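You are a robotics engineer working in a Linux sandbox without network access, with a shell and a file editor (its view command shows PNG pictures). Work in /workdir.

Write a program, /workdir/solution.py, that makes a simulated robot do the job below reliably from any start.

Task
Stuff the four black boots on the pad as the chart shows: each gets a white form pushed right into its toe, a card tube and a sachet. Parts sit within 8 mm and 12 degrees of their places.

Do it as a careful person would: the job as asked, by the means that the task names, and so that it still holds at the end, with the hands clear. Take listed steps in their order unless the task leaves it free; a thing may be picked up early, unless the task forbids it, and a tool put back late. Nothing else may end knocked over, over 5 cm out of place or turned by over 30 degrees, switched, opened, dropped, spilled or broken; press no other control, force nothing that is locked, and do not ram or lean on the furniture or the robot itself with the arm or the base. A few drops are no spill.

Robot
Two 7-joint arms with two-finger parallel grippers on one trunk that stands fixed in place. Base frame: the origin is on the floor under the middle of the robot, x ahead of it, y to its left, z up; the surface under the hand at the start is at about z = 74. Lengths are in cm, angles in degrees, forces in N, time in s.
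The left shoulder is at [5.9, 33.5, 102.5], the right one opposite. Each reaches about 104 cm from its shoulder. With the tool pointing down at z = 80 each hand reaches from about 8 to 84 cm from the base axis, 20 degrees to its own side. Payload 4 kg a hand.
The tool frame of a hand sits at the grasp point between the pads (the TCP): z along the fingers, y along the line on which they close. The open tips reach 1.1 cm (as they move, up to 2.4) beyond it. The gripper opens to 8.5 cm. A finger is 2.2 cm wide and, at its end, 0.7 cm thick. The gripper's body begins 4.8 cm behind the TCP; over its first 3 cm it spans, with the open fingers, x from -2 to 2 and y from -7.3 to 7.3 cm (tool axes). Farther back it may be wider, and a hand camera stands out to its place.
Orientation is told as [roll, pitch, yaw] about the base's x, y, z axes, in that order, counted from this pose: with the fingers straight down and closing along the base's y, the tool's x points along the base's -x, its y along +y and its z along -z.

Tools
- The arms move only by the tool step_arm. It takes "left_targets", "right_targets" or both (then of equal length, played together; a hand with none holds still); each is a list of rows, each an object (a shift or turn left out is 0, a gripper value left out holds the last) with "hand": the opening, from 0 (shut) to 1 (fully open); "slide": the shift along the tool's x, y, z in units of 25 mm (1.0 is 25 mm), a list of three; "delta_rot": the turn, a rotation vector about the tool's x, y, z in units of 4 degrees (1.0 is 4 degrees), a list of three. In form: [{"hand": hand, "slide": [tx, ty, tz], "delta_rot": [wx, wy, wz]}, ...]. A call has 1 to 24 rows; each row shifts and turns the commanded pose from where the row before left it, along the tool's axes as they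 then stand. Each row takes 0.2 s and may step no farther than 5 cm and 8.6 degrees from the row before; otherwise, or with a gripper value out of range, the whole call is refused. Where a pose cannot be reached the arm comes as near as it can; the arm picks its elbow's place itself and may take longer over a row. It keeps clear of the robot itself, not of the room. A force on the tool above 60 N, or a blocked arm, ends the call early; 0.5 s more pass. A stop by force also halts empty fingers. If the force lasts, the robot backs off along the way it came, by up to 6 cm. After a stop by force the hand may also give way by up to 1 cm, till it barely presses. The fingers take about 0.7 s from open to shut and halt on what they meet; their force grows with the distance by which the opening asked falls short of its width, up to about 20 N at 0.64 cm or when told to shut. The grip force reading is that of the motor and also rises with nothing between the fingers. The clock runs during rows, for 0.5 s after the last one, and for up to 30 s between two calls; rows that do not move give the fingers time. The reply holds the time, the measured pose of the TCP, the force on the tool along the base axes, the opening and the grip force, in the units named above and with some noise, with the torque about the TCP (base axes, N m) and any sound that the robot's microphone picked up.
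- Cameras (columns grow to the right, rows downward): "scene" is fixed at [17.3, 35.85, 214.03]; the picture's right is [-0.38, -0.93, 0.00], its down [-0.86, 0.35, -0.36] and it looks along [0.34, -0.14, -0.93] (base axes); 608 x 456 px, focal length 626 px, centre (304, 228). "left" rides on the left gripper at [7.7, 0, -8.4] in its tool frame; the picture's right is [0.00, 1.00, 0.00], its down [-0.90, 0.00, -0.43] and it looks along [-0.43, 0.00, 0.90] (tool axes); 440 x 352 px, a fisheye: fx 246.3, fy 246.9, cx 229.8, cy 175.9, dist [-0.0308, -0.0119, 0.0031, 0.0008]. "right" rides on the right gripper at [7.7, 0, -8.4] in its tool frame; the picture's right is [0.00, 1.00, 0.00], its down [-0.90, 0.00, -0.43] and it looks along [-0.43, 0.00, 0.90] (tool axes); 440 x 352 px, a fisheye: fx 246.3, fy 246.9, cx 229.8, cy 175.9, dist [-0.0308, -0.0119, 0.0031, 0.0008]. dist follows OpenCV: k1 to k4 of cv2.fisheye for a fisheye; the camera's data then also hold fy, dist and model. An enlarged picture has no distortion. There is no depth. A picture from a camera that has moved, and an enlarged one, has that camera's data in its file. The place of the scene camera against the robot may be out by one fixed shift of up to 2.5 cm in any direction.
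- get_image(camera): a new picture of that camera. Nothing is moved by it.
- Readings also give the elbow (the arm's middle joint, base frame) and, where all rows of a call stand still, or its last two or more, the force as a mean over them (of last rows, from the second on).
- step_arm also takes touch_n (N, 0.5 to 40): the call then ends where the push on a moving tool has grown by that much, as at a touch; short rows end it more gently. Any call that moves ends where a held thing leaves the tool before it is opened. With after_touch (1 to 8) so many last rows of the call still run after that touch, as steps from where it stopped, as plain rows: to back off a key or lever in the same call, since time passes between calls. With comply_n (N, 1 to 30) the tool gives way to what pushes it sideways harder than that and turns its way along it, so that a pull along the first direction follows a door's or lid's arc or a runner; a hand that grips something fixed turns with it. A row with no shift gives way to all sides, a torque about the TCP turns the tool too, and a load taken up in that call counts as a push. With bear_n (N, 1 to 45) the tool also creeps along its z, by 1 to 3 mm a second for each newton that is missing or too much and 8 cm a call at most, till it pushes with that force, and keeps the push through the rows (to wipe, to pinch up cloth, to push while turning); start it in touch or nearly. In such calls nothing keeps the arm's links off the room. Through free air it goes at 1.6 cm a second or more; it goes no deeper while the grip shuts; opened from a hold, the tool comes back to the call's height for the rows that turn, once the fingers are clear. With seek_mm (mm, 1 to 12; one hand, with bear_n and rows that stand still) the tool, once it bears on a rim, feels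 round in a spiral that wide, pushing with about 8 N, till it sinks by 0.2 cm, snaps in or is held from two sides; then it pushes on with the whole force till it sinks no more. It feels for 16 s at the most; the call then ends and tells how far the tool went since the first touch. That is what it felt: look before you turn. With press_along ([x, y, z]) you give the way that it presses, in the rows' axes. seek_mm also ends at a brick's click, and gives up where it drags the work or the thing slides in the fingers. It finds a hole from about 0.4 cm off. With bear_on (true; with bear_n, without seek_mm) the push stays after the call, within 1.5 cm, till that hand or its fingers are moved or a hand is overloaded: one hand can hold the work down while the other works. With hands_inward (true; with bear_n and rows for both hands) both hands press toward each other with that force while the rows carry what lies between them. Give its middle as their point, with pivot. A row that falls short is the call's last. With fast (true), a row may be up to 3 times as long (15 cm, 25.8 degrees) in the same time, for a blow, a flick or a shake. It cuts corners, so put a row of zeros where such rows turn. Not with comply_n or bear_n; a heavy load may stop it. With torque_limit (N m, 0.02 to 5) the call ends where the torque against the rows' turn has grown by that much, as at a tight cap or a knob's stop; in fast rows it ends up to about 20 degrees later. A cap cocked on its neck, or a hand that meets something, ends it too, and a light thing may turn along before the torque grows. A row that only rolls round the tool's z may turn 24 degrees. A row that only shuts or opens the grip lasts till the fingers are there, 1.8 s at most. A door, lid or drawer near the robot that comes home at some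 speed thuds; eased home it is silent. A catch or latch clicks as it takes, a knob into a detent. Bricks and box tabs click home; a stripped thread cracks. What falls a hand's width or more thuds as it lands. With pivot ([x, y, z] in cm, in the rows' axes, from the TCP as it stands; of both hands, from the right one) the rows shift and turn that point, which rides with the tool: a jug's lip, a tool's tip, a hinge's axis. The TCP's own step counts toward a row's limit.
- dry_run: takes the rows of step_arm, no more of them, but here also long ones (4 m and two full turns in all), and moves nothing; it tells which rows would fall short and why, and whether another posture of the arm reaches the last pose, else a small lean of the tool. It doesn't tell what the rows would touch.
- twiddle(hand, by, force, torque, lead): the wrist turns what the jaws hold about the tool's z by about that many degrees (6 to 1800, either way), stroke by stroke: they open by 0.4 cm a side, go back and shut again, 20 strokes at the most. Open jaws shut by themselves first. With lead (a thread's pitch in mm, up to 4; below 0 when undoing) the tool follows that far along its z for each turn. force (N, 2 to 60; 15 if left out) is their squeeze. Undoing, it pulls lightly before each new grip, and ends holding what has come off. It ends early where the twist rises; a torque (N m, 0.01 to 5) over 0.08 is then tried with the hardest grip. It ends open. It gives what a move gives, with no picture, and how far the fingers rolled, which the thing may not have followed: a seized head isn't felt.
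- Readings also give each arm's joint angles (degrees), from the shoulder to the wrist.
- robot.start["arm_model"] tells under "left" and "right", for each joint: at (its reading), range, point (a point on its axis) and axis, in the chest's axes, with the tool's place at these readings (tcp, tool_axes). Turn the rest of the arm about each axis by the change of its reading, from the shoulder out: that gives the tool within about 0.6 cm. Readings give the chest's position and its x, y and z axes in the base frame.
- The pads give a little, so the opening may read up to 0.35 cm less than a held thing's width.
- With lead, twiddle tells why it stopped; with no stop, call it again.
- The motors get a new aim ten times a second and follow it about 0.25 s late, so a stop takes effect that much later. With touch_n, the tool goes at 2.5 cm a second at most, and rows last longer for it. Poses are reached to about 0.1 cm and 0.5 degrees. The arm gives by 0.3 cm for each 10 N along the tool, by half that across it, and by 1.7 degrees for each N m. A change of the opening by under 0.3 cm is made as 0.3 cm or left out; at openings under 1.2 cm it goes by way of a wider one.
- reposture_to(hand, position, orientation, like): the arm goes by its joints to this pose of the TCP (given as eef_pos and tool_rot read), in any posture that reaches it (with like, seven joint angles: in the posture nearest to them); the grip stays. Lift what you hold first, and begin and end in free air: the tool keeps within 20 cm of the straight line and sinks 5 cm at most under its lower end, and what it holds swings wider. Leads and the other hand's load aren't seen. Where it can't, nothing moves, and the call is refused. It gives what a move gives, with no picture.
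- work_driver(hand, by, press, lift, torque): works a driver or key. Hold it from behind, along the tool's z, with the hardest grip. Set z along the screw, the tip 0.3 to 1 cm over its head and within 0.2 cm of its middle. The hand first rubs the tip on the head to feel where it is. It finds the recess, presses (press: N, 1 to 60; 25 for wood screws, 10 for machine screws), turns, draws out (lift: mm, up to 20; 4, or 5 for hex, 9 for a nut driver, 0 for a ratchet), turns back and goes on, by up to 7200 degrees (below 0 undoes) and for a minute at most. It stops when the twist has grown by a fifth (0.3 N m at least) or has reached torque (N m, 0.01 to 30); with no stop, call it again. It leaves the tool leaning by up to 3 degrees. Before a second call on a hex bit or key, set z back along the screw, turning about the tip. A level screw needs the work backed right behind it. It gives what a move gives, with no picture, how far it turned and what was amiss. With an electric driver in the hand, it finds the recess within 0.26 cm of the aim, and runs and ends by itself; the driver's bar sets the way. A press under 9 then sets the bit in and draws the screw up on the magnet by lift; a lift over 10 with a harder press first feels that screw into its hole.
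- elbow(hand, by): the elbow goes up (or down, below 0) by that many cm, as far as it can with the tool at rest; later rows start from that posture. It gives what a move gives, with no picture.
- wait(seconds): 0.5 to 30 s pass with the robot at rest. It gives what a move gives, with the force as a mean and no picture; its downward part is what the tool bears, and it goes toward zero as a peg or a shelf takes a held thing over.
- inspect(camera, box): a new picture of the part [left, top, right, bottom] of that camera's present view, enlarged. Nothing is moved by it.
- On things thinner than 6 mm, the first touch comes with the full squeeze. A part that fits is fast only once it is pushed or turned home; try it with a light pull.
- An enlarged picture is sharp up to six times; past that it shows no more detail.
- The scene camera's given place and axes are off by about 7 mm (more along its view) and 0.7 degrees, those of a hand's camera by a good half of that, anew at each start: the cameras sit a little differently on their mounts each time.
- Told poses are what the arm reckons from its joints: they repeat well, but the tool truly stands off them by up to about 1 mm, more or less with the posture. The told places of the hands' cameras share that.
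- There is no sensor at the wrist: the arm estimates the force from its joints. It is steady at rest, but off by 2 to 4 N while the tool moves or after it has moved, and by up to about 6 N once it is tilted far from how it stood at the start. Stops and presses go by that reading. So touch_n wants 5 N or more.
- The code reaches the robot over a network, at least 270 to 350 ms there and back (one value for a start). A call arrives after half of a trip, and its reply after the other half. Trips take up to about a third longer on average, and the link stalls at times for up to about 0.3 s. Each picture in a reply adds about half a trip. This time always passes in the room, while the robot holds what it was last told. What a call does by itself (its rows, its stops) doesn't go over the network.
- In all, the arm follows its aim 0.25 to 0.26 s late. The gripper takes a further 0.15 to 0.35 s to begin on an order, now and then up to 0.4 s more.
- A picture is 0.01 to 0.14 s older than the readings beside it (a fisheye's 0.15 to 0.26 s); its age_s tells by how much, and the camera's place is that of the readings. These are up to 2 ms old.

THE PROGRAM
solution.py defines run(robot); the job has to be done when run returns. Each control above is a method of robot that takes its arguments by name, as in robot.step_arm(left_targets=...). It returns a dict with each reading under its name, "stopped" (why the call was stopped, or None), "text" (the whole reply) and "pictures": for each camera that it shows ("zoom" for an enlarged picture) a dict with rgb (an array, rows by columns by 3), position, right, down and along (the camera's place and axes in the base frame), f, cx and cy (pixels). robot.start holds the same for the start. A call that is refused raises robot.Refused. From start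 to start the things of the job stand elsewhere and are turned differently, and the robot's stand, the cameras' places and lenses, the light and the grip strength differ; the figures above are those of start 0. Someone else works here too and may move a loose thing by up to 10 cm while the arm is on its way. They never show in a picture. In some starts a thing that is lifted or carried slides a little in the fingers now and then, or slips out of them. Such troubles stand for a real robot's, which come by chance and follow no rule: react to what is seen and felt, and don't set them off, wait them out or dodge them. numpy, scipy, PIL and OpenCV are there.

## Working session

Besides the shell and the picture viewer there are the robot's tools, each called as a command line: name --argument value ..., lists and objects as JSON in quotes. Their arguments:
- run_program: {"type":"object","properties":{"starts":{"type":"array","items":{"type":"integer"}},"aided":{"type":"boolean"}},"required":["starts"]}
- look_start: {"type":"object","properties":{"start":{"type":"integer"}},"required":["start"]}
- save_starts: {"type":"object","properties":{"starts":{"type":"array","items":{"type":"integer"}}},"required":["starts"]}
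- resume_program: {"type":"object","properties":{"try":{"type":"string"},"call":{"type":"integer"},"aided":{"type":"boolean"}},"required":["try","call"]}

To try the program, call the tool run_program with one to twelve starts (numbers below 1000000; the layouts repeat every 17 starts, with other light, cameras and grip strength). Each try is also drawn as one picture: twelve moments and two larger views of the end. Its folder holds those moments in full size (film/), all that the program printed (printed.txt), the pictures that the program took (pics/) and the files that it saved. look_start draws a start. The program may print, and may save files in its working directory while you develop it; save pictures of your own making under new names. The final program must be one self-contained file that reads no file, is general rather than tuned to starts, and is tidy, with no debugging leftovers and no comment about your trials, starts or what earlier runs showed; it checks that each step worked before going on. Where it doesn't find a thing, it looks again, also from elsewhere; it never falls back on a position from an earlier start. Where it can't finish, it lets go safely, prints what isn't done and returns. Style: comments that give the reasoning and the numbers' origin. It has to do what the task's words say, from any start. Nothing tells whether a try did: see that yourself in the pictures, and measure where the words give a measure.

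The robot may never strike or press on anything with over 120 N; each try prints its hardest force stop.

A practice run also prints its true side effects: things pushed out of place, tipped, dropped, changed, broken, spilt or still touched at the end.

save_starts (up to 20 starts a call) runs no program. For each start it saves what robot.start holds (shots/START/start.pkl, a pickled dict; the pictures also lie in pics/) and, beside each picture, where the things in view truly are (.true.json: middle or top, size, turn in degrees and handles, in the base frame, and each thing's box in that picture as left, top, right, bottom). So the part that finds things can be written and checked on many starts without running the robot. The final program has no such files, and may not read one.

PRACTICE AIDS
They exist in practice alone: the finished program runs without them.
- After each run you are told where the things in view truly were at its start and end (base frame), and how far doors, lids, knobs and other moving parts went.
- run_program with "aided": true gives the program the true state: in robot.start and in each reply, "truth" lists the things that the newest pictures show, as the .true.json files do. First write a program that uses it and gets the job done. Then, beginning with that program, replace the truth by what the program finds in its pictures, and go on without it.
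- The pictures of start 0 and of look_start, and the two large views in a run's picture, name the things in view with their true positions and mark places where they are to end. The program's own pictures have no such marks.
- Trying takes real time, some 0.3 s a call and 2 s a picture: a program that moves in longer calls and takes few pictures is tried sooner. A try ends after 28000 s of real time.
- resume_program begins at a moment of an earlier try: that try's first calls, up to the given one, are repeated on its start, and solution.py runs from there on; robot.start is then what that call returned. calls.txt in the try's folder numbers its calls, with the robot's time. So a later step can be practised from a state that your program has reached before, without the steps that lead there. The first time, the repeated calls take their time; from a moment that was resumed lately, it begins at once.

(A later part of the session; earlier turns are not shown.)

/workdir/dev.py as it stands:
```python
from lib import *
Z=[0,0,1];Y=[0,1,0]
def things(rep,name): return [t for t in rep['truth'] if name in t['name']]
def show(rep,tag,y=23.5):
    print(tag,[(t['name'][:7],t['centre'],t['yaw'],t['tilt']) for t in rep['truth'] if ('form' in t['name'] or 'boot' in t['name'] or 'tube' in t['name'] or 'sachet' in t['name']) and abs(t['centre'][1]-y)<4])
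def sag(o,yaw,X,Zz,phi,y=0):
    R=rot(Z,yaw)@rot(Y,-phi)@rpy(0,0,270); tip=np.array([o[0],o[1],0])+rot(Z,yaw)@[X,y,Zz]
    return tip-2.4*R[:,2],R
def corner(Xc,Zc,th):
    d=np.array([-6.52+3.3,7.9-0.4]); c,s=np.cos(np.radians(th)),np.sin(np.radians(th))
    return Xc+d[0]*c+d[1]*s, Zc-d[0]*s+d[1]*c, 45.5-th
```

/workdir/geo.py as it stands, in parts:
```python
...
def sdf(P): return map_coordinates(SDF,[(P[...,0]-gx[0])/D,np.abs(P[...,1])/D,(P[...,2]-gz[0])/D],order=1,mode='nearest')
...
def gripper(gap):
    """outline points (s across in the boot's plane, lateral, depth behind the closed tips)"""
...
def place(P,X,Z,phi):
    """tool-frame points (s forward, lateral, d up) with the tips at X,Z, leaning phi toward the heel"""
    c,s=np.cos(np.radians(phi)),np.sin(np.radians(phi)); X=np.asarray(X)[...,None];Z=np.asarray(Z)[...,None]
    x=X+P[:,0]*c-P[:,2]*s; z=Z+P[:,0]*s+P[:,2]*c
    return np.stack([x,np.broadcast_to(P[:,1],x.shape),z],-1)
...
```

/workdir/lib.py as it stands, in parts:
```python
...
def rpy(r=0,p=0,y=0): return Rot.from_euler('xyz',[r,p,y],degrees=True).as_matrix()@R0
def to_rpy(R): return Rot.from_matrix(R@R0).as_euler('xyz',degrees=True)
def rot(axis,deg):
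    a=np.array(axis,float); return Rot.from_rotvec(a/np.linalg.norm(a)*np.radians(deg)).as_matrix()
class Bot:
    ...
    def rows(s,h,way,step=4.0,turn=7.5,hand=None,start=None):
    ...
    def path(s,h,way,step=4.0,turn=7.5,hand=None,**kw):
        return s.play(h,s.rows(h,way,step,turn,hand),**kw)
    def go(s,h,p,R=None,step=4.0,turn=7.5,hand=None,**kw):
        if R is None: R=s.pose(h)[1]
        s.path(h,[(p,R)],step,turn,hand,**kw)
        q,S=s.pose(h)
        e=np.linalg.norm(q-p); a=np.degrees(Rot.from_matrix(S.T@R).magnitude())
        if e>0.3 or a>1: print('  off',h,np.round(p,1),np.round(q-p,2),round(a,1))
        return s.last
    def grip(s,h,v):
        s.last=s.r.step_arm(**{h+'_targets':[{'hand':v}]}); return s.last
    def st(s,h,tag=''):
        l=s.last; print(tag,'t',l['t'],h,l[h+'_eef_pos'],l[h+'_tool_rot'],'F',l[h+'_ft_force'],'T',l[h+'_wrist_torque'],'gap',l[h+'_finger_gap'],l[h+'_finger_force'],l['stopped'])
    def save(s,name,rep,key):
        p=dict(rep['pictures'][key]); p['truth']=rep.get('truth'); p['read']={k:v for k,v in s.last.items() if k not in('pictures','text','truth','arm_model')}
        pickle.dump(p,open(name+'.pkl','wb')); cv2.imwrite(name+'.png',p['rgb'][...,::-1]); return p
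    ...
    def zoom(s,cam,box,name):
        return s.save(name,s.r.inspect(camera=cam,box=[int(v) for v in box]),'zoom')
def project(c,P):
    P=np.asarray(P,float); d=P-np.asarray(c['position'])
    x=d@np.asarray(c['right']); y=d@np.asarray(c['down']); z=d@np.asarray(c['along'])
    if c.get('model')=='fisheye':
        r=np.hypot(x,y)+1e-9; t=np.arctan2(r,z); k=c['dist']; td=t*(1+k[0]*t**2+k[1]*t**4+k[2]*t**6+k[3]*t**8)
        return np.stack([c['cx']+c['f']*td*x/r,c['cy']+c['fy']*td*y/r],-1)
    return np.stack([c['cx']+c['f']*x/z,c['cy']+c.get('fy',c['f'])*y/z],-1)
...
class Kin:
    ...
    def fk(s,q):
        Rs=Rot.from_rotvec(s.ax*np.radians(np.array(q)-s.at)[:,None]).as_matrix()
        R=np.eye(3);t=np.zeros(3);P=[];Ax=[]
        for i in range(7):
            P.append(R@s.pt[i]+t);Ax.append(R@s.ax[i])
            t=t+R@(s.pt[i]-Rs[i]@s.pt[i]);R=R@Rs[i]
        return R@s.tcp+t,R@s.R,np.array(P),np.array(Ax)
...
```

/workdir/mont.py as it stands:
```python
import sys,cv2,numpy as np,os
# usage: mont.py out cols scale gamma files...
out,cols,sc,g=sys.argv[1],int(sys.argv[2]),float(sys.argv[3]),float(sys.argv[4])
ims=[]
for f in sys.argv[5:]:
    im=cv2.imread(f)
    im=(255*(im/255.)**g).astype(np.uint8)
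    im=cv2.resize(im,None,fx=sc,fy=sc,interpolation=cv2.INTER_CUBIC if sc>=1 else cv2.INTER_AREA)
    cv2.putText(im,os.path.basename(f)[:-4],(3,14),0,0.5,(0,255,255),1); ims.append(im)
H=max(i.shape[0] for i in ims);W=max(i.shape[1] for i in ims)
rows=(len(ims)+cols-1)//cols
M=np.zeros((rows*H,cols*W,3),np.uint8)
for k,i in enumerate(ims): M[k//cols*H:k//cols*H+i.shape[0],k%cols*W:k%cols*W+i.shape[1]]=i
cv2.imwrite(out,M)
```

resume_program --try "006_start0" --call 13 --aided true

```text
start 0: the program ran to its end; ended at 58 s after 20 calls; force stops 0; side effects: none; picture: runs/008_start0/film.png
truly, at the start (base frame, cm): marked boot pad middle [62.2, 16.5, 74.2], turned -90.0 degrees; left black boot middle [62.1, 34.7, 84.2], turned 0.0 degrees; right black boot middle [62.1, 23.5, 84.2], turned 0.0 degrees; left black boot middle [62.1, 9.5, 84.2], turned 0.0 degrees; right black boot middle [62.1, -1.7, 84.2], turned 0.0 degrees; white shoe form middle [50.1, 48.1, 78.9], turned 3.0 degrees; card tube middle [60.7, -14.5, 82.0], turned 77.0 degrees; silica gel sachet middle [44.3, -16.7, 77.1], turned -89.0 degrees; white shoe form middle [50.6, 61.2, 78.9], turned -5.0 degrees; card tube middle [70.3, -31.4, 82.0], turned -39.0 degrees; silica gel sachet middle [44.4, -23.9, 77.1], turned -89.0 degrees; white shoe form middle [69.2, 47.6, 78.9], turned -1.0 degrees; card tube middle [71.9, -14.5, 82.0], turned 111.0 degrees; silica gel sachet middle [49.3, -16.6, 77.1], turned -89.0 degrees; white shoe form middle [79.7, 59.1, 78.9], turned 7.0 degrees; card tube middle [94.4, -15.7, 82.0], turned 95.0 degrees
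truly, at the end (base frame, cm): marked boot pad middle [62.2, 16.5, 74.2], turned -90.0 degrees; left black boot middle [62.1, 34.7, 84.2], turned 0.0 degrees; right black boot middle [62.1, 23.5, 84.2], turned 0.0 degrees; left black boot middle [62.1, 9.5, 84.2], turned 0.0 degrees; right black boot middle [62.1, -1.7, 84.2], turned 0.0 degrees; white shoe form middle [50.1, 48.1, 78.9], turned 3.0 degrees; card tube middle [60.7, -14.5, 82.0], turned 77.0 degrees; silica gel sachet middle [44.3, -16.7, 77.1], turned -89.0 degrees; white shoe form middle [50.6, 61.2, 78.9], turned -5.0 degrees; card tube middle [70.3, -31.4, 82.0], turned -39.0 degrees; silica gel sachet middle [44.4, -23.9, 77.1], turned -89.0 degrees; white shoe form middle [59.7, 23.4, 82.1], turned 0.0 degrees; card tube middle [71.9, -14.5, 82.0], turned 111.0 degrees; silica gel sachet middle [49.3, -16.6, 77.1], turned -89.0 degrees; white shoe form middle [79.7, 59.1, 78.9], turned 7.0 degrees; card tube middle [94.4, -15.7, 82.0], turned 95.0 degrees
  off left [ 59.6  23.5 111.9] [-2.69 -0.09  0.15] 2.2
  off left [ 61.1  23.5 105.4] [-3.54 -0.04  5.64] 6.6
  off left [ 61.8  23.5 101.1] [-2.71  0.05  6.31] 6.3
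(-6.8, 88.6, 67) t 38.9 left [61.81, 23.47, 96.71] [-21.3, -0.2, -90.0] F [-2.0, -2.8, 1.5] T [0.42, -0.59, -0.21] gap 0.27 15.3 None
   [('right b', [62.1, 23.5, 84.2], 0.0, 0), ('white s', [60.8, 23.4, 87.5], 0.0, 65)]
(-6.9, 86.8, 56) t 41.2 left [60.09, 23.52, 96.04] [-10.7, 0.1, -90.0] F [-0.2, -1.5, 1.4] T [0.06, -0.37, -0.27] gap 0.27 15.4 None
   [('right b', [62.1, 23.5, 84.2], 0.0, 0), ('white s', [60.7, 23.5, 86.7], 0.0, 54)]
(-6.7, 85.0, 44) t 43.7 left [58.16, 23.53, 95.1] [1.5, -0.1, -90.0] F [-1.1, -2.0, 0.1] T [0.2, -0.33, -0.37] gap 0.27 15.6 None
   [('right b', [62.1, 23.5, 84.2], 0.0, 0), ('white s', [60.7, 23.5, 86.2], 0.0, 42)]
(-6.3, 83.0, 32) t 46.1 left [56.5, 23.47, 93.35] [13.2, 0.1, -89.9] F [0.5, -1.5, 0.8] T [-0.09, -0.08, -0.21] gap 0.27 15.0 None
   [('right b', [62.1, 23.5, 84.2], 0.0, 0), ('white s', [60.8, 23.5, 85.1], 0.0, 30)]
(-5.6, 82.0, 26) t 48.2 left [56.1, 23.48, 92.39] [19.8, 0.1, -89.9] F [0.2, -0.3, 0.9] T [-0.12, -0.09, -0.1] gap 0.27 15.1 None
   [('right b', [62.1, 23.5, 84.2], 0.0, 0), ('white s', [61.3, 23.5, 84.7], 0.0, 23)]
open t 50.3 left [56.1, 23.49, 92.39] [19.7, 0.1, -89.9] F [-0.1, -0.2, 0.9] T [0.07, -0.13, -0.04] gap 1.39 0.0 None
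   [('right b', [62.1, 23.5, 84.2], 0.0, 0), ('white s', [61.2, 23.4, 83.8], 0.0, 23)]
-5.206333228165237 90.15251043990459 19.5
   [('right b', [62.1, 23.5, 84.2], 0.0, 0), ('white s', [59.7, 23.4, 82.1], 0.0, 5)]
   [('right b', [62.1, 23.5, 84.2], 0.0, 0), ('white s', [59.7, 23.4, 82.1], 0.0, 5)]
```

```bash
cd /workdir; d=runs/008_start0; python mont.py v/a.png 3 1.2 0.7 $d/in0.png $d/in4.png $d/rel.png $d/out.png $d/after.png $d/afterz.png; cat $d/calls.txt | tail -22
```

```text
12 27.5 s step_arm
13 27.9 s get_image
14 30.2 s step_arm
15 31.5 s step_arm
16 33.4 s step_arm
17 38.9 s step_arm
18 39.3 s get_image
19 41.2 s step_arm
20 41.6 s get_image
21 43.7 s step_arm
22 44.0 s get_image
23 46.1 s step_arm
24 46.5 s get_image
25 48.2 s step_arm
26 48.6 s get_image
27 50.3 s step_arm
28 50.7 s get_image
29 54.3 s step_arm
30 54.7 s get_image
31 56.9 s step_arm
32 57.2 s get_image
33 57.9 s inspect
```

View /workdir/v/a.png

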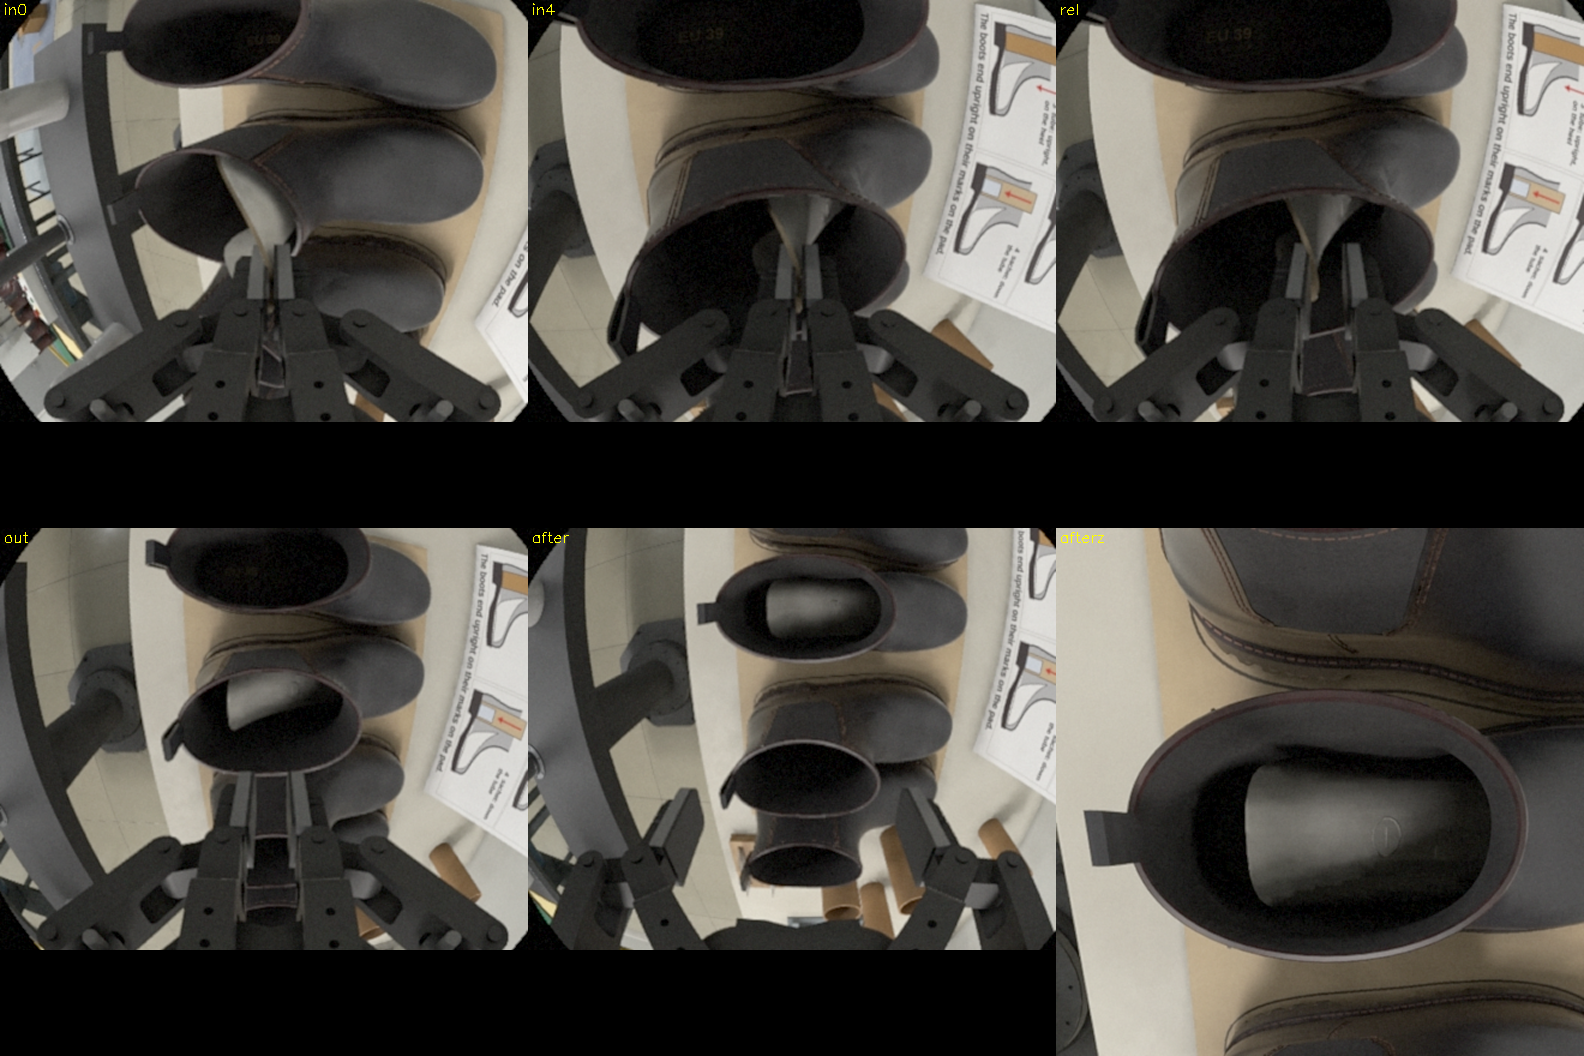

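```bash
cd /workdir; cat > plan3.py <<'E'
from geo import *
G=gripper(0.0)
for phi in (-25,-20,-15,-10,-5,0,5,10,15):
    s=f'phi {phi:4d} '
    for Z in (87.5,87,86.5,86,85.5,85,84.5,84):
        Xs=np.arange(-13,0,0.1); d=sdf(place(G,Xs,Xs*0+Z,phi)).min(-1); ok=d>0.15
        s+= f' z{Z}: '+(f'{Xs[ok].min():5.1f}..{Xs[ok].max():4.1f}' if ok.any() else '     -     ')
    print(s)
E
python plan3.py
cat > solution.py <<'E'
import sys; sys.path.insert(0,'/workdir')
from dev import *
def run(robot):
    b=Bot(robot); h='left'; o=[62.1,23.5,84.2]; yaw=0
    def look(n):
        r=robot.get_image(camera=h); c=b.save(n,r,h); show(r,'  '); return c
    b.go(h,*sag(o,yaw,-9,96,-15),hand=0)
    b.go(h,*sag(o,yaw,-10.0,91,-15),step=1.5); look('p0')
    b.go(h,*sag(o,yaw,-10.5,87.1,-17),step=1); b.st(h); look('p1')
    b.path(h,[sag(o,yaw,-9.8,86.8,-14),sag(o,yaw,-8,85.8,-6),sag(o,yaw,-6.5,85.2,0)],step=0.5); b.st(h); look('p2')
    for X in (-5.8,-5.3,-4.9,-4.5,-4.1,-3.7):
        b.go(h,*sag(o,yaw,X,85.0,8),step=0.3); b.st(h,str(X)); look(f'q{X}')
    b.path(h,[sag(o,yaw,-6,85.5,5),sag(o,yaw,-6.5,95,0)],step=1)
    b.go(h,np.array(o)+[-7,-7.7,103-o[2]],rpy(0,0,270),hand=1.0)
    c=look('after')
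    u,v=project(c,[o[0]-7,o[1],89]); b.zoom(h,[u-85,max(0,v-70),u+85,v+70],'afterz')
E
```

```text
phi  -25  z87.5: -11.3..-8.1 z87: -11.2..-9.2 z86.5: -11.2..-10.4 z86: -11.2..-11.0 z85.5: -11.2..-11.2 z85:      -      z84.5:      -      z84:      -     
phi  -20  z87.5: -11.2..-6.6 z87: -11.0..-7.5 z86.5: -10.8..-8.5 z86: -10.6..-9.4 z85.5: -10.5..-10.3 z85:      -      z84.5:      -      z84:      -     
phi  -15  z87.5: -10.6..-5.6 z87: -10.3..-6.4 z86.5: -10.0..-7.1 z86:  -9.9..-7.9 z85.5:  -9.6..-8.6 z85:      -      z84.5:      -      z84:      -     
phi  -10  z87.5:  -9.8..-4.5 z87:  -9.5..-5.4 z86.5:  -9.2..-6.1 z86:  -9.0..-6.7 z85.5:  -8.7..-7.3 z85:  -8.4..-8.0 z84.5:      -      z84:      -     
phi   -5  z87.5:  -9.1..-4.2 z87:  -8.7..-4.5 z86.5:  -8.4..-5.2 z86:  -8.0..-5.7 z85.5:  -7.7..-6.2 z85:  -7.4..-6.7 z84.5:      -      z84:      -     
phi    0  z87.5:  -8.2..-3.6 z87:  -7.7..-3.9 z86.5:  -7.3..-4.5 z86:  -6.9..-4.9 z85.5:  -6.6..-5.4 z85:  -6.5..-5.8 z84.5:  -6.4..-6.3 z84:      -     
phi    5  z87.5:  -7.2..-2.4 z87:  -6.7..-3.5 z86.5:  -6.2..-3.7 z86:  -5.9..-4.2 z85.5:  -5.7..-4.5 z85:  -5.6..-4.9 z84.5:  -5.6..-5.3 z84:      -     
phi   10  z87.5:  -6.0..-2.3 z87:  -5.4..-3.2 z86.5:  -5.1..-3.2 z86:  -4.9..-3.6 z85.5:  -4.9..-3.8 z85:  -4.9..-4.2 z84.5:  -4.8..-4.5 z84:      -     
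phi   15  z87.5:  -4.7..-2.2 z87:  -4.4..-2.8 z86.5:  -4.3..-2.8 z86:  -4.3..-2.9 z85.5:  -4.2..-3.3 z85:  -4.2..-3.5 z84.5:  -3.9..-3.8 z84:      -     
```

resume_program --try "008_start0" --call 33 --aided true

```text
start 0: the program ran to its end; ended at 86 s after 23 calls; force stops 0; side effects: none; picture: runs/009_start0/film.png
truly, at the start (base frame, cm): marked boot pad middle [62.2, 16.5, 74.2], turned -90.0 degrees; left black boot middle [62.1, 34.7, 84.2], turned 0.0 degrees; right black boot middle [62.1, 23.5, 84.2], turned 0.0 degrees; left black boot middle [62.1, 9.5, 84.2], turned 0.0 degrees; right black boot middle [62.1, -1.7, 84.2], turned 0.0 degrees; white shoe form middle [50.1, 48.1, 78.9], turned 3.0 degrees; card tube middle [60.7, -14.5, 82.0], turned 77.0 degrees; silica gel sachet middle [44.3, -16.7, 77.1], turned -89.0 degrees; white shoe form middle [50.6, 61.2, 78.9], turned -5.0 degrees; card tube middle [70.3, -31.4, 82.0], turned -39.0 degrees; silica gel sachet middle [44.4, -23.9, 77.1], turned -89.0 degrees; white shoe form middle [69.2, 47.6, 78.9], turned -1.0 degrees; card tube middle [71.9, -14.5, 82.0], turned 111.0 degrees; silica gel sachet middle [49.3, -16.6, 77.1], turned -89.0 degrees; white shoe form middle [79.7, 59.1, 78.9], turned 7.0 degrees; card tube middle [94.4, -15.7, 82.0], turned 95.0 degrees
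truly, at the end (base frame, cm): marked boot pad middle [62.3, 16.5, 74.2], turned -90.0 degrees; left black boot middle [62.2, 34.7, 84.2], turned 0.0 degrees; right black boot middle [62.1, 23.6, 84.2], turned 0.0 degrees; left black boot middle [62.2, 9.5, 84.2], turned 0.0 degrees; right black boot middle [62.2, -1.7, 84.2], turned 0.0 degrees; white shoe form middle [50.1, 48.1, 78.9], turned 3.0 degrees; card tube middle [60.7, -14.5, 82.0], turned 77.0 degrees; silica gel sachet middle [44.3, -16.7, 77.1], turned -89.0 degrees; white shoe form middle [50.6, 61.2, 78.9], turned -5.0 degrees; card tube middle [70.3, -31.4, 82.0], turned -39.0 degrees; silica gel sachet middle [44.4, -23.9, 77.1], turned -89.0 degrees; white shoe form middle [66.3, 23.8, 81.4], turned 2.0 degrees; card tube middle [71.9, -14.5, 82.0], turned 111.0 degrees; silica gel sachet middle [49.3, -16.6, 77.1], turned -89.0 degrees; white shoe form middle [79.7, 59.1, 78.9], turned 7.0 degrees; card tube middle [94.4, -15.7, 82.0], turned 95.0 degrees
   [('right b', [62.1, 23.5, 84.2], 0.0, 0), ('white s', [59.7, 23.4, 82.1], 0.0, 5)]
 t 64.3 left [52.29, 23.45, 89.45] [-17.2, -0.2, -90.1] F [-1.2, -2.2, 2.7] T [0.4, -0.4, -0.06] gap 0.0 16.1 None
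   [('right b', [62.1, 23.5, 84.2], 0.0, 0), ('white s', [59.7, 23.4, 82.1], 0.0, 4)]
 t 67.6 left [55.59, 23.54, 87.54] [0.2, 0.3, -89.5] F [-1.5, -1.2, 0.4] T [0.22, -0.34, -0.16] gap 0.0 15.8 None
   [('right b', [62.1, 23.5, 84.2], 0.0, 0), ('white s', [64.5, 23.6, 81.5], 0.0, 0)]
-5.8 t 69.6 left [56.06, 23.49, 87.54] [7.8, 0.0, -90.0] F [1.8, 0.2, 1.6] T [-0.07, -0.03, -0.07] gap 0.0 15.6 None
   [('right b', [62.0, 23.6, 84.4], 0.0, 1), ('white s', [65.3, 23.6, 81.6], 1.0, 2)]
-5.3 t 71.5 left [56.34, 23.53, 87.19] [8.0, 0.0, -90.0] F [-1.8, -1.0, 1.1] T [0.07, -0.44, -0.15] gap 0.0 16.0 None
   [('right b', [62.0, 23.6, 84.2], 0.0, 0), ('white s', [65.6, 23.6, 81.4], 1.0, 2)]
-4.9 t 73.4 left [56.88, 23.45, 87.49] [8.0, 0.0, -90.0] F [-2.0, -0.3, 1.3] T [-0.16, -0.36, -0.19] gap 0.0 16.0 None
   [('right b', [62.0, 23.6, 84.2], 0.0, 0), ('white s', [66.1, 23.7, 81.4], 2.0, 3)]
-4.5 t 75.3 left [57.17, 23.51, 87.47] [8.0, 0.0, -90.1] F [-4.4, 0.3, 3.1] T [-0.34, -0.5, -0.19] gap 0.0 16.6 None
   [('right b', [62.1, 23.6, 84.2], 0.0, 0), ('white s', [66.4, 23.9, 81.4], 2.0, 3)]
-4.1 t 77.2 left [57.61, 23.5, 87.45] [8.0, 0.0, -90.1] F [-7.2, 0.0, 5.5] T [-0.29, -0.54, -0.2] gap 0.0 15.9 None
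   [('right b', [62.4, 23.6, 84.2], 0.0, 0), ('white s', [66.8, 23.9, 81.4], 3.0, 3)]
-3.7 t 79.1 left [58.09, 23.53, 87.35] [8.2, 0.0, -90.1] F [-6.1, -0.7, 5.4] T [-0.1, -0.46, -0.21] gap 0.0 16.0 None
   [('right b', [62.9, 23.7, 84.2], 0.0, 0), ('white s', [67.3, 23.9, 81.4], 3.0, 3)]
   [('right b', [62.1, 23.6, 84.2], 0.0, 0), ('white s', [66.3, 23.8, 81.4], 2.0, 4)]
```

```bash
cd /workdir; cat >> dev.py <<'E'
X_=[1,0,0]
def T(R=np.eye(3),p=(0,0,0)):
    M=np.eye(4); M[:3,:3]=R; M[:3,3]=p; return M
def pr(M): return M[:3,3].copy(),M[:3,:3].copy()
def pinch(roll=20,lam=30,depth=2.0,slope=46,side=1):
    """TCP pose in the form's frame"""
    sl=np.radians(slope); a=np.array([np.cos(sl),0,-np.sin(sl)]); b=np.array([np.sin(sl),0,np.cos(sl)]); y=np.array([0,1.,0])
    r,l=np.radians([roll,lam]); n=np.cos(r)*b+np.sin(r)*y; u=np.cos(r)*y-np.sin(r)*b
    z=np.cos(l)*a-np.sin(l)*u; x=-side*(np.cos(l)*u+np.sin(l)*a); R=np.stack([x,np.cross(z,x),z],1)
    mid=np.array([-7.9,0,9.45])-3.1*b+2.85*n+(0.35*(roll/20)**2+depth/2*np.cos(l))*a
    tip=mid+depth/2*z
    return T(R,tip-2.4*z)
def form_at(B,Xc,Zc,th,y=0):
    """form pose with its rear corners at Xc,Zc of boot frame B, nose down by th"""
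    R=rot(Y,th); return B@T(R,np.array([Xc,y,Zc])-R@[-3.3,0,0.4])
def frame(t,z): return T(rot(Z,t['yaw']),[t['centre'][0],t['centre'][1],z])
def near(rep,name,xy): return min(things(rep,name),key=lambda t:np.hypot(t['centre'][0]-xy[0],t['centre'][1]-xy[1]))
E
cat > solution.py <<'E'
import sys; sys.path.insert(0,'/workdir')
from dev import *
def run(robot):
    b=Bot(robot); h='left'
    def look(n,M=None):
        r=robot.get_image(camera=h); c=b.save(n,r,h)
        if M is not None:
            e=(M@[0,0,4.9,1])[:3]; t=near(r,'form',e); print('   ',n,'form off',np.round(t['centre']-e,2),t['yaw'],t['tilt'], 'boot',[(t['centre'],t['yaw'],t['tilt']) for t in things(r,'black boot') if abs(t['centre'][1]-e[1])<3])
        return c
    F=frame(near(robot.start,'form',(50.6,61.2)),74); B=frame(near(robot.start,'black boot',(62,9.5)),0)
    G=pinch(20,30); print(to_rpy((F@G)[:3,:3]))
    b.path(h,[([45,40,110],rpy(0,0,60)),pr(T(p=[0,0,8])@F@G@T(p=[0,0,-8]))],hand=0.3); print(b.last['left_joint angles'])
    b.go(h,*pr(F@G@T(p=[0,0,-7])),step=2); look('pre'); print(b.last['left_joint angles'])
    b.go(h,*pr(F@G),step=1.5); b.st(h); look('at',F)
    b.grip(h,0); b.st(h,'grip'); look('grip',F)
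    M=T(p=[0,0,15])@F; b.go(h,*pr(M@G),step=2); b.st(h); look('lift',M)
    for n,R in (('r+',rot(X_,20)),('r-',rot(X_,-20)),('p',rot(Y,30))):
        M=T(R,[55,55,100]); b.go(h,*pr(M@G)); look(n,M)
    M=form_at(B,-8,108,60); b.go(h,*pr(M@G)); look('over',M); print(b.last['left_joint angles'])
    for i,w in enumerate([(-7.2,97,65),(-6.8,93,66),(-6.8,90.5,66),(-6.8,88.6,66),(-6.7,86.8,56),(-6.2,84.8,44),(-5.3,82.8,32),(-4.4,81.6,26)]):
        M=form_at(B,*w); b.go(h,*pr(M@G),step=0.6 if i>1 else 1.5,turn=3); b.st(h,str(w)); look(f'in{i}',M)
    b.grip(h,0.16); b.st(h,'open'); look('rel',M)
    b.go(h,*pr(M@G@T(p=[0,0,-6])),step=0.7); look('out',M)
E
```

```text
(no output)
```

run_program --starts '[0]' --aided true

```text
start 0: the program ran to its end; ended at 51 s after 37 calls; force stops 0; side effects: none; picture: runs/010_start0/film.png
truly, at the start (base frame, cm): marked boot pad middle [62.2, 16.5, 74.2], turned -90.0 degrees; left black boot middle [62.1, 34.7, 84.2], turned 0.0 degrees; right black boot middle [62.1, 23.5, 84.2], turned 0.0 degrees; left black boot middle [62.1, 9.5, 84.2], turned 0.0 degrees; right black boot middle [62.1, -1.7, 84.2], turned 0.0 degrees; white shoe form middle [50.1, 48.1, 78.9], turned 3.0 degrees; card tube middle [60.7, -14.5, 82.0], turned 77.0 degrees; silica gel sachet middle [44.3, -16.7, 77.1], turned -89.0 degrees; white shoe form middle [50.6, 61.2, 78.9], turned -5.0 degrees; card tube middle [70.3, -31.4, 82.0], turned -39.0 degrees; silica gel sachet middle [44.4, -23.9, 77.1], turned -89.0 degrees; white shoe form middle [69.2, 47.6, 78.9], turned -1.0 degrees; card tube middle [71.9, -14.5, 82.0], turned 111.0 degrees; silica gel sachet middle [49.3, -16.6, 77.1], turned -89.0 degrees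; white shoe form middle [79.7, 59.1, 78.9], turned 7.0 degrees; card tube middle [94.4, -15.7, 82.0], turned 95.0 degrees
truly, at the end (base frame, cm): marked boot pad middle [62.3, 16.5, 74.2], turned -90.0 degrees; left black boot middle [62.2, 34.7, 84.2], turned 0.0 degrees; right black boot middle [62.2, 23.5, 84.2], turned 0.0 degrees; left black boot middle [62.2, 9.3, 84.2], turned 1.0 degrees; right black boot middle [62.2, -1.7, 84.2], turned 0.0 degrees; white shoe form middle [50.1, 48.1, 78.9], turned 3.0 degrees; card tube middle [60.7, -14.5, 82.0], turned 77.0 degrees; silica gel sachet middle [44.3, -16.7, 77.1], turned -89.0 degrees; white shoe form middle [59.6, 9.9, 82.3], turned 7.0 degrees; card tube middle [70.3, -31.4, 82.0], turned -39.0 degrees; silica gel sachet middle [44.4, -23.9, 77.1], turned -89.0 degrees; white shoe form middle [69.2, 47.6, 78.9], turned -1.0 degrees; card tube middle [71.9, -14.5, 82.0], turned 111.0 degrees; silica gel sachet middle [49.3, -16.6, 77.1], turned -89.0 degrees; white shoe form middle [79.7, 59.1, 78.9], turned 7.0 degrees; card tube middle [94.4, -15.7, 82.0], turned 95.0 degrees
9, 1.2] T [-0.11, -0.28, 0.14] gap 0.68 19.8 None
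    lift form off [-0.2  0.2 -0.3] -1.0 5 boot []
    r+ form off [-0.1   0.08 -0.3 ] 3.0 15 boot []
    r- form off [-0.1  -0.08 -0.3 ] 3.0 24 boot []
    p form off [-0.25  0.2  -0.14] 5.0 29 boot []
    over form off [-0.65  0.1   0.01] 9.0 59 boot [([62.1, 9.5, 84.2], 0.0, 0)]
[-5.9, 41.5, -43.7, 37.7, 0.5, 100.1, 38.9]
(-7.2, 97, 65) t 28.1 left [60.58, 11.11, 105.24] [21.2, 21.7, 119.0] F [-2.2, 0.0, 2.7] T [0.12, -0.65, 0.07] gap 0.65 19.5 None
    in0 form off [-0.57  0.2  -0.11] 12.0 64 boot [([62.1, 9.5, 84.2], 0.0, 0)]
(-6.8, 93, 66) t 30.1 left [60.96, 11.16, 101.08] [22.1, 20.4, 119.5] F [-1.9, -0.5, 1.9] T [0.33, -0.29, -0.03] gap 0.65 19.2 None
    in1 form off [-0.85  0.6  -0.22] 16.0 66 boot [([62.1, 9.5, 84.2], 0.0, 0)]
(-6.8, 90.5, 66) t 32.6 left [61.07, 11.14, 98.67] [22.4, 20.5, 119.9] F [-1.8, -0.2, 1.2] T [0.24, -0.54, 0.03] gap 0.65 18.8 None
    in2 form off [-0.65  0.5  -0.12] 16.0 66 boot [([62.0, 9.3, 84.2], 1.0, 0)]
(-6.8, 88.6, 66) t 34.8 left [61.04, 11.13, 96.79] [22.0, 20.8, 119.7] F [-0.8, 0.1, 2.6] T [0.24, -0.19, 0.05] gap 0.65 19.0 None
    in3 form off [-0.65  0.5  -0.12] 15.0 65 boot [([62.0, 9.3, 84.2], 1.0, 0)]
(-6.7, 86.8, 56) t 37.1 left [59.7, 11.11, 95.79] [12.5, 25.3, 115.6] F [-1.2, -0.5, 2.1] T [0.19, -0.34, 0.23] gap 0.65 19.1 None
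    in4 form off [-0.58  0.5  -0.28] 11.0 56 boot [([62.0, 9.3, 84.2], 1.0, 0)]
(-6.2, 84.8, 44) t 39.6 left [58.28, 11.15, 94.54] [0.0, 30.0, 110.0] F [-0.3, -0.5, 1.9] T [0.04, -0.23, -0.02] gap 0.65 19.3 None
    in5 form off [-0.5   0.5  -0.34] 9.0 44 boot [([62.0, 9.3, 84.2], 1.0, 0)]
  off left [57.  11.1 92.8] [-0.19 -0.07  0.31] 0.2
(-5.3, 82.8, 32) t 42.1 left [56.86, 11.06, 93.08] [-13.5, 33.4, 103.1] F [-4.4, 1.0, 9.6] T [-0.12, -0.04, 0.01] gap 0.65 18.8 None
    in6 form off [-0.78  0.6  -0.27] 9.0 33 boot [([62.1, 9.3, 84.2], 1.0, 0)]
  off left [56.9 11.1 91.5] [-0.25 -0.4   0.7 ] 1.0
(-4.4, 81.6, 26) t 44.2 left [56.65, 10.73, 92.24] [-20.6, 34.7, 97.9] F [-13.0, -1.1, 23.0] T [-0.17, 0.0, -0.18] gap 0.77 20.3 None
    in7 form off [-1.44  0.5   0.1 ] 9.0 30 boot [([62.1, 9.3, 84.2], 1.0, 0)]
open t 46.8 left [56.66, 10.71, 92.06] [-21.0, 34.7, 97.9] F [-1.9, 0.0, 1.7] T [-0.05, -0.27, 0.28] gap 1.39 0.0 None
    rel form off [-1.14  0.6  -0.1 ] 9.0 26 boot [([62.2, 9.3, 84.2], 1.0, 0)]
  off left [54.3 14.  96.2] [ 0.4   0.45 -0.92] 0.7
    out form off [-3.04  0.4  -1.9 ] 7.0 5 boot [([62.2, 9.3, 84.2], 1.0, 0)]
```

```bash
cd /workdir; d=runs/010_start0; head -12 $d/printed.txt; python mont.py v/a.png 3 1.2 0.7 $d/pre.png $d/at.png $d/grip.png $d/lift.png $d/in0.png $d/in1.png $d/in5.png $d/in7.png $d/out.png
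```

```text
[-52.31876606  34.43190739  75.63161132]
[-103.1, 53.3, -42.8, 88.2, -25.2, 70.0, 168.2]
[-107.8, 68.9, -56.0, 90.4, -6.2, 58.1, 159.7]
 t 8.4 left [42.53, 63.55, 83.01] [-52.1, 34.3, 75.6] F [-1.7, 1.4, 1.2] T [-0.35, -0.33, -0.21] gap 2.57 0.1 None
    at form off [0. 0. 0.] -5.0 3 boot []
grip t 10.6 left [42.49, 63.55, 83.11] [-52.4, 34.1, 75.4] F [-3.0, 0.5, 3.0] T [-0.26, -0.6, -0.04] gap 0.71 19.9 None
    grip form off [0.1 0.2 0.1] -1.0 5 boot []
 t 13.7 left [42.35, 63.69, 97.99] [-52.1, 34.7, 75.8] F [-0.9, 0.9, 1.2] T [-0.11, -0.28, 0.14] gap 0.68 19.8 None
    lift form off [-0.2  0.2 -0.3] -1.0 5 boot []
    r+ form off [-0.1   0.08 -0.3 ] 3.0 15 boot []
    r- form off [-0.1  -0.08 -0.3 ] 3.0 24 boot []
    p form off [-0.25  0.2  -0.14] 5.0 29 boot []
```

View /workdir/v/a.png

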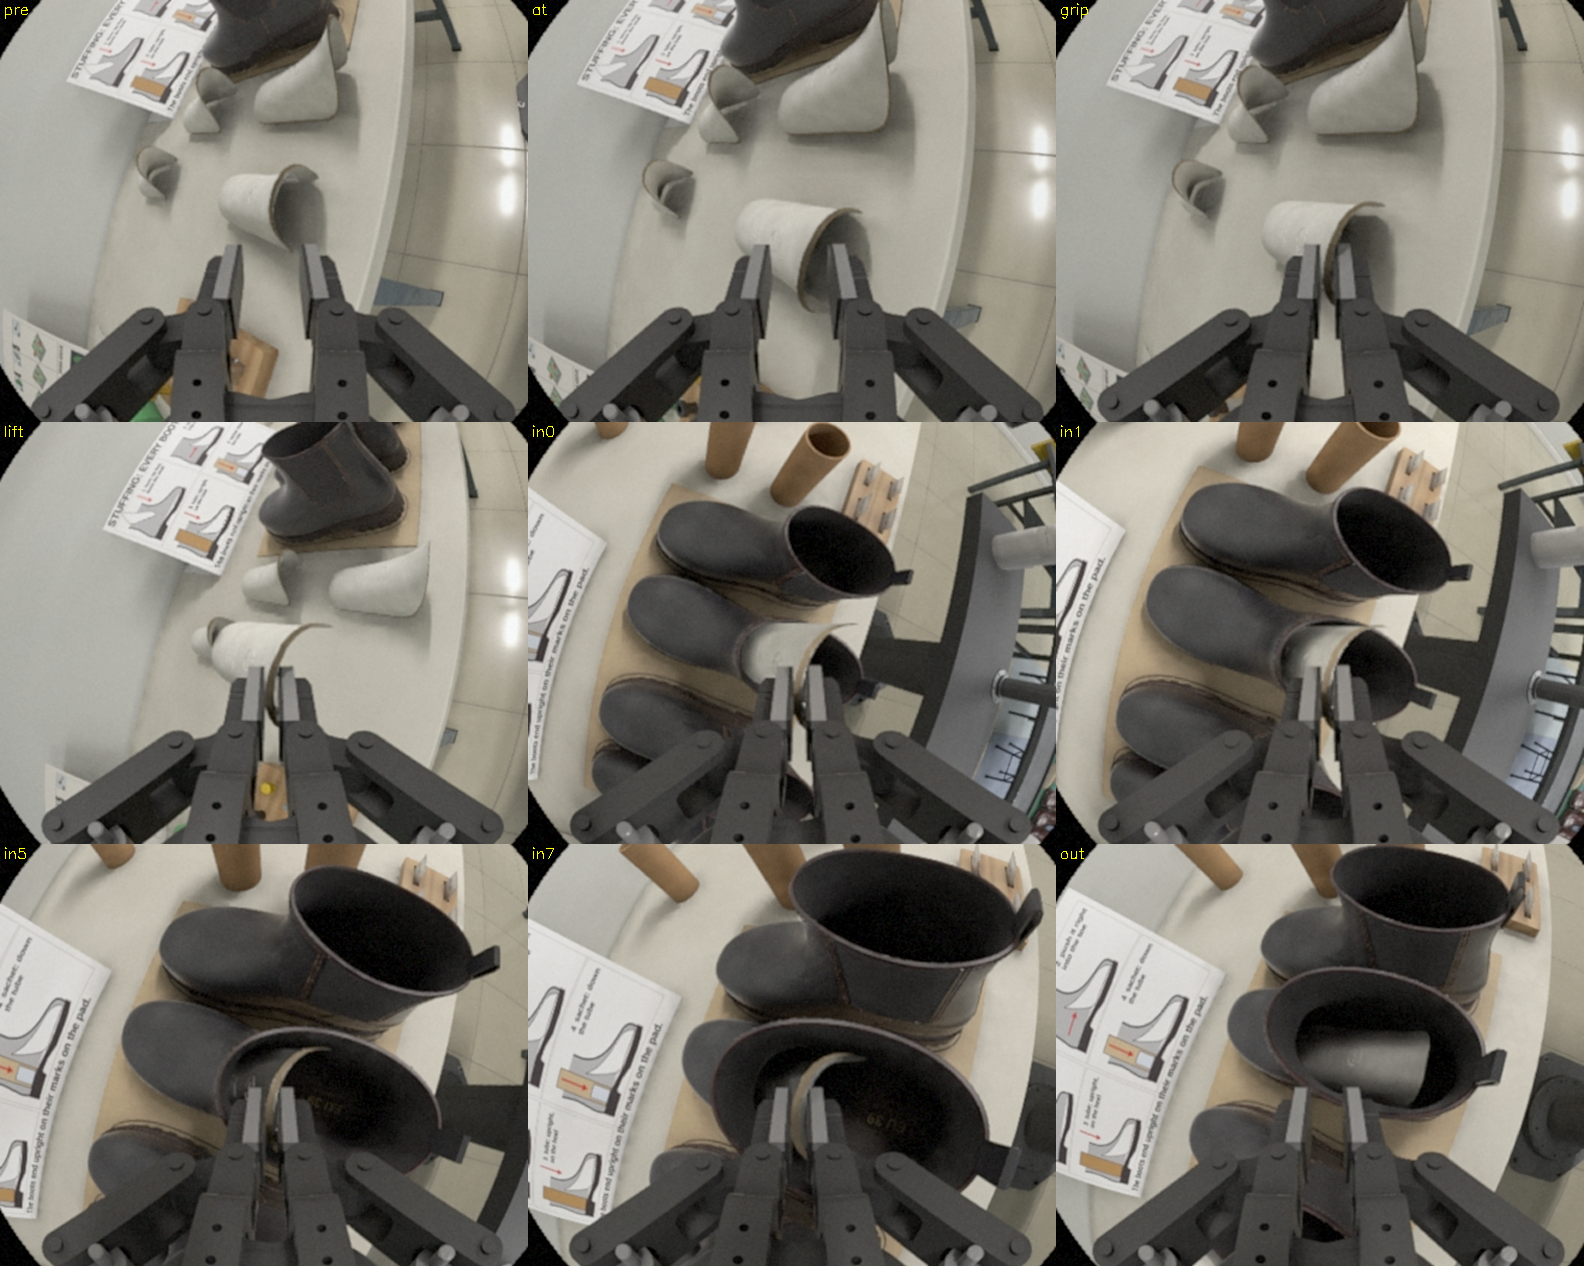

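```bash
cd /workdir; cat > solution.py <<'E'
import sys; sys.path.insert(0,'/workdir')
from dev import *
def run(robot):
    b=Bot(robot); h='left'
    print(robot.start['arm_model'])
    print({k:v for k,v in robot.start.items() if k not in('pictures','truth','arm_model')})
    for way in ([([45,40,110],rpy(0,0,60))],[([95,0,110],rpy(0,0,0))],[([45,20,110],rpy(0,0,-100))]):
        r=robot.dry_run(left_targets=b.rows(h,way)[:24]); print({k:v for k,v in r.items() if k not in('pictures','truth')})
    r=robot.reposture_to(hand='left',position=[45,40,110],orientation=[0,0,120]); print({k:v for k,v in r.items() if k not in('pictures','truth')}, list(r['pictures']))
    b.last=r
    r=b.go(h,[45,40,105]); print(r['text'],list(r['pictures']))
    K=Kin(robot.start,h); p,R,P,A=K.fk(r['left_joint angles']); print(p,to_rpy(R),P)
    r=robot.elbow(hand='left',by=-10); print(r['text'])
    b.last=r
    r=b.go(h,[50,40,105]); print(r['text'])
    r=robot.get_image(camera='left'); print(r['text'],r.keys())
E
```

```text
(no output)
```

run_program --starts '[0]' --aided true

```text
start 0: the program ran to its end; ended at 13 s after 8 calls; force stops 0; side effects: none; picture: runs/011_start0/film.png
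truly, at the start (base frame, cm): marked boot pad middle [62.2, 16.5, 74.2], turned -90.0 degrees; left black boot middle [62.1, 34.7, 84.2], turned 0.0 degrees; right black boot middle [62.1, 23.5, 84.2], turned 0.0 degrees; left black boot middle [62.1, 9.5, 84.2], turned 0.0 degrees; right black boot middle [62.1, -1.7, 84.2], turned 0.0 degrees; white shoe form middle [50.1, 48.1, 78.9], turned 3.0 degrees; card tube middle [60.7, -14.5, 82.0], turned 77.0 degrees; silica gel sachet middle [44.3, -16.7, 77.1], turned -89.0 degrees; white shoe form middle [50.6, 61.2, 78.9], turned -5.0 degrees; card tube middle [70.3, -31.4, 82.0], turned -39.0 degrees; silica gel sachet middle [44.4, -23.9, 77.1], turned -89.0 degrees; white shoe form middle [69.2, 47.6, 78.9], turned -1.0 degrees; card tube middle [71.9, -14.5, 82.0], turned 111.0 degrees; silica gel sachet middle [49.3, -16.6, 77.1], turned -89.0 degrees; white shoe form middle [79.7, 59.1, 78.9], turned 7.0 degrees; card tube middle [94.4, -15.7, 82.0], turned 95.0 degrees
truly, at the end (base frame, cm): marked boot pad middle [62.2, 16.5, 74.2], turned -90.0 degrees; left black boot middle [62.1, 34.7, 84.2], turned 0.0 degrees; right black boot middle [62.1, 23.5, 84.2], turned 0.0 degrees; left black boot middle [62.1, 9.5, 84.2], turned 0.0 degrees; right black boot middle [62.1, -1.7, 84.2], turned 0.0 degrees; white shoe form middle [50.1, 48.1, 78.9], turned 3.0 degrees; card tube middle [60.7, -14.5, 82.0], turned 77.0 degrees; silica gel sachet middle [44.3, -16.7, 77.1], turned -89.0 degrees; white shoe form middle [50.6, 61.2, 78.9], turned -5.0 degrees; card tube middle [70.3, -31.4, 82.0], turned -39.0 degrees; silica gel sachet middle [44.4, -23.9, 77.1], turned -89.0 degrees; white shoe form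 middle [69.2, 47.6, 78.9], turned -1.0 degrees; card tube middle [71.9, -14.5, 82.0], turned 111.0 degrees; silica gel sachet middle [49.3, -16.6, 77.1], turned -89.0 degrees; white shoe form middle [79.7, 59.1, 78.9], turned 7.0 degrees; card tube middle [94.4, -15.7, 82.0], turned 95.0 degrees
-0.12]
left_finger_gap: 8.52
left_finger_force: 0.0
left_joint angles: [-6.3, 12.5, 5.0, 91.4, -1.0, 76.2, 71.3]
left_elbow: [15.0, 34.51, 143.5]
right_eef_pos: [49.29, -22.81, 106.48]
right_tool_rot: [0.0, 0.0, 0.0]
right_ft_force: [-0.2, -0.6, 0.4]
right_wrist_torque: [0.07, -0.06, 0.0]
right_finger_gap: 8.52
right_finger_force: 0.1
right_joint angles: [-24.1, 30.4, -63.1, 79.0, 26.9, 86.5, 142.8]
right_elbow: [24.6, -42.32, 139.1]
left joints allow a turn about the tool's z of: [110.0, -260.0]
chest position: [-0.0, 0.0, 102.49]
chest axes: [[1.0, 0.0, 0.0], [0.0, 1.0, 0.0], [0.0, 0.0, 1.0]] []
[ 45.05516925  39.97716578 105.06786534] [ 1.02617508e-02 -1.18924697e-01  1.20110287e+02] [[  6.0066      32.9988      89.65      ]
 [  5.94728876  33.53488039 102.49      ]
 [ 10.40212157  34.66211888 123.03102239]
 [ 15.05320445  34.54108716 143.56304814]
 [ 35.00920028  37.92944976 138.55460059]
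 [ 45.08960545  39.95355141 136.01786084]
 [ 45.07812348  39.9596579  119.27783602]]
t: 10.7
left_eef_pos: [44.97, 39.99, 105.02]
left_tool_rot: [-0.1, -0.1, 120.1]
left_ft_force: [-1.4, -1.1, 1.5]
left_wrist_torque: [0.21, -0.42, -0.03]
left_finger_gap: 8.52
left_finger_force: 0.1
left_joint angles: [44.5, 40.7, 100.6, 93.2, -40.0, 94.3, 115.6]
left_elbow: [26.79, 14.31, 134.02]
right_eef_pos: [49.29, -22.81, 106.48]
right_tool_rot: [0.0, -0.1, 0.0]
right_ft_force: [-0.3, -1.1, 0.3]
right_wrist_torque: [0.13, -0.12, 0.0]
right_finger_gap: 8.52
right_finger_force: 0.0
right_joint angles: [-24.1, 30.4, -63.1, 79.1, 26.9, 86.5, 142.7]
right_elbow: [24.6, -42.32, 139.1]
chest position: [-0.0, 0.0, 102.49]
chest axes: [[1.0, 0.0, 0.0], [0.0, 1.0, 0.0], [0.0, 0.0, 1.0]]
t: 12.0
left_eef_pos: [50.05, 40.0, 105.01]
left_tool_rot: [0.1, -0.2, 120.1]
left_ft_force: [-2.3, -0.4, 1.1]
left_wrist_torque: [-0.03, -0.51, -0.13]
left_finger_gap: 8.52
left_finger_force: 0.1
left_joint angles: [37.5, 44.4, 95.1, 83.9, -44.5, 98.0, 111.7]
left_elbow: [30.49, 15.7, 132.11]
right_eef_pos: [49.29, -22.81, 106.49]
right_tool_rot: [0.0, -0.1, 0.0]
right_ft_force: [0.0, -0.5, 0.2]
right_wrist_torque: [-0.01, 0.06, 0.01]
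right_finger_gap: 8.52
right_finger_force: 0.0
right_joint angles: [-24.1, 30.4, -63.1, 79.1, 26.9, 86.4, 142.7]
right_elbow: [24.6, -42.32, 139.1]
left joints allow a turn about the tool's z of: [90.0, -300.0]
chest position: [-0.0, 0.0, 102.49]
chest axes: [[1.0, 0.0, 0.0], [0.0, 1.0, 0.0], [0.0, 0.0, 1.0]]
taken dict_keys(['stopped', 'text', 'taken', 'truth', 'pictures'])
```

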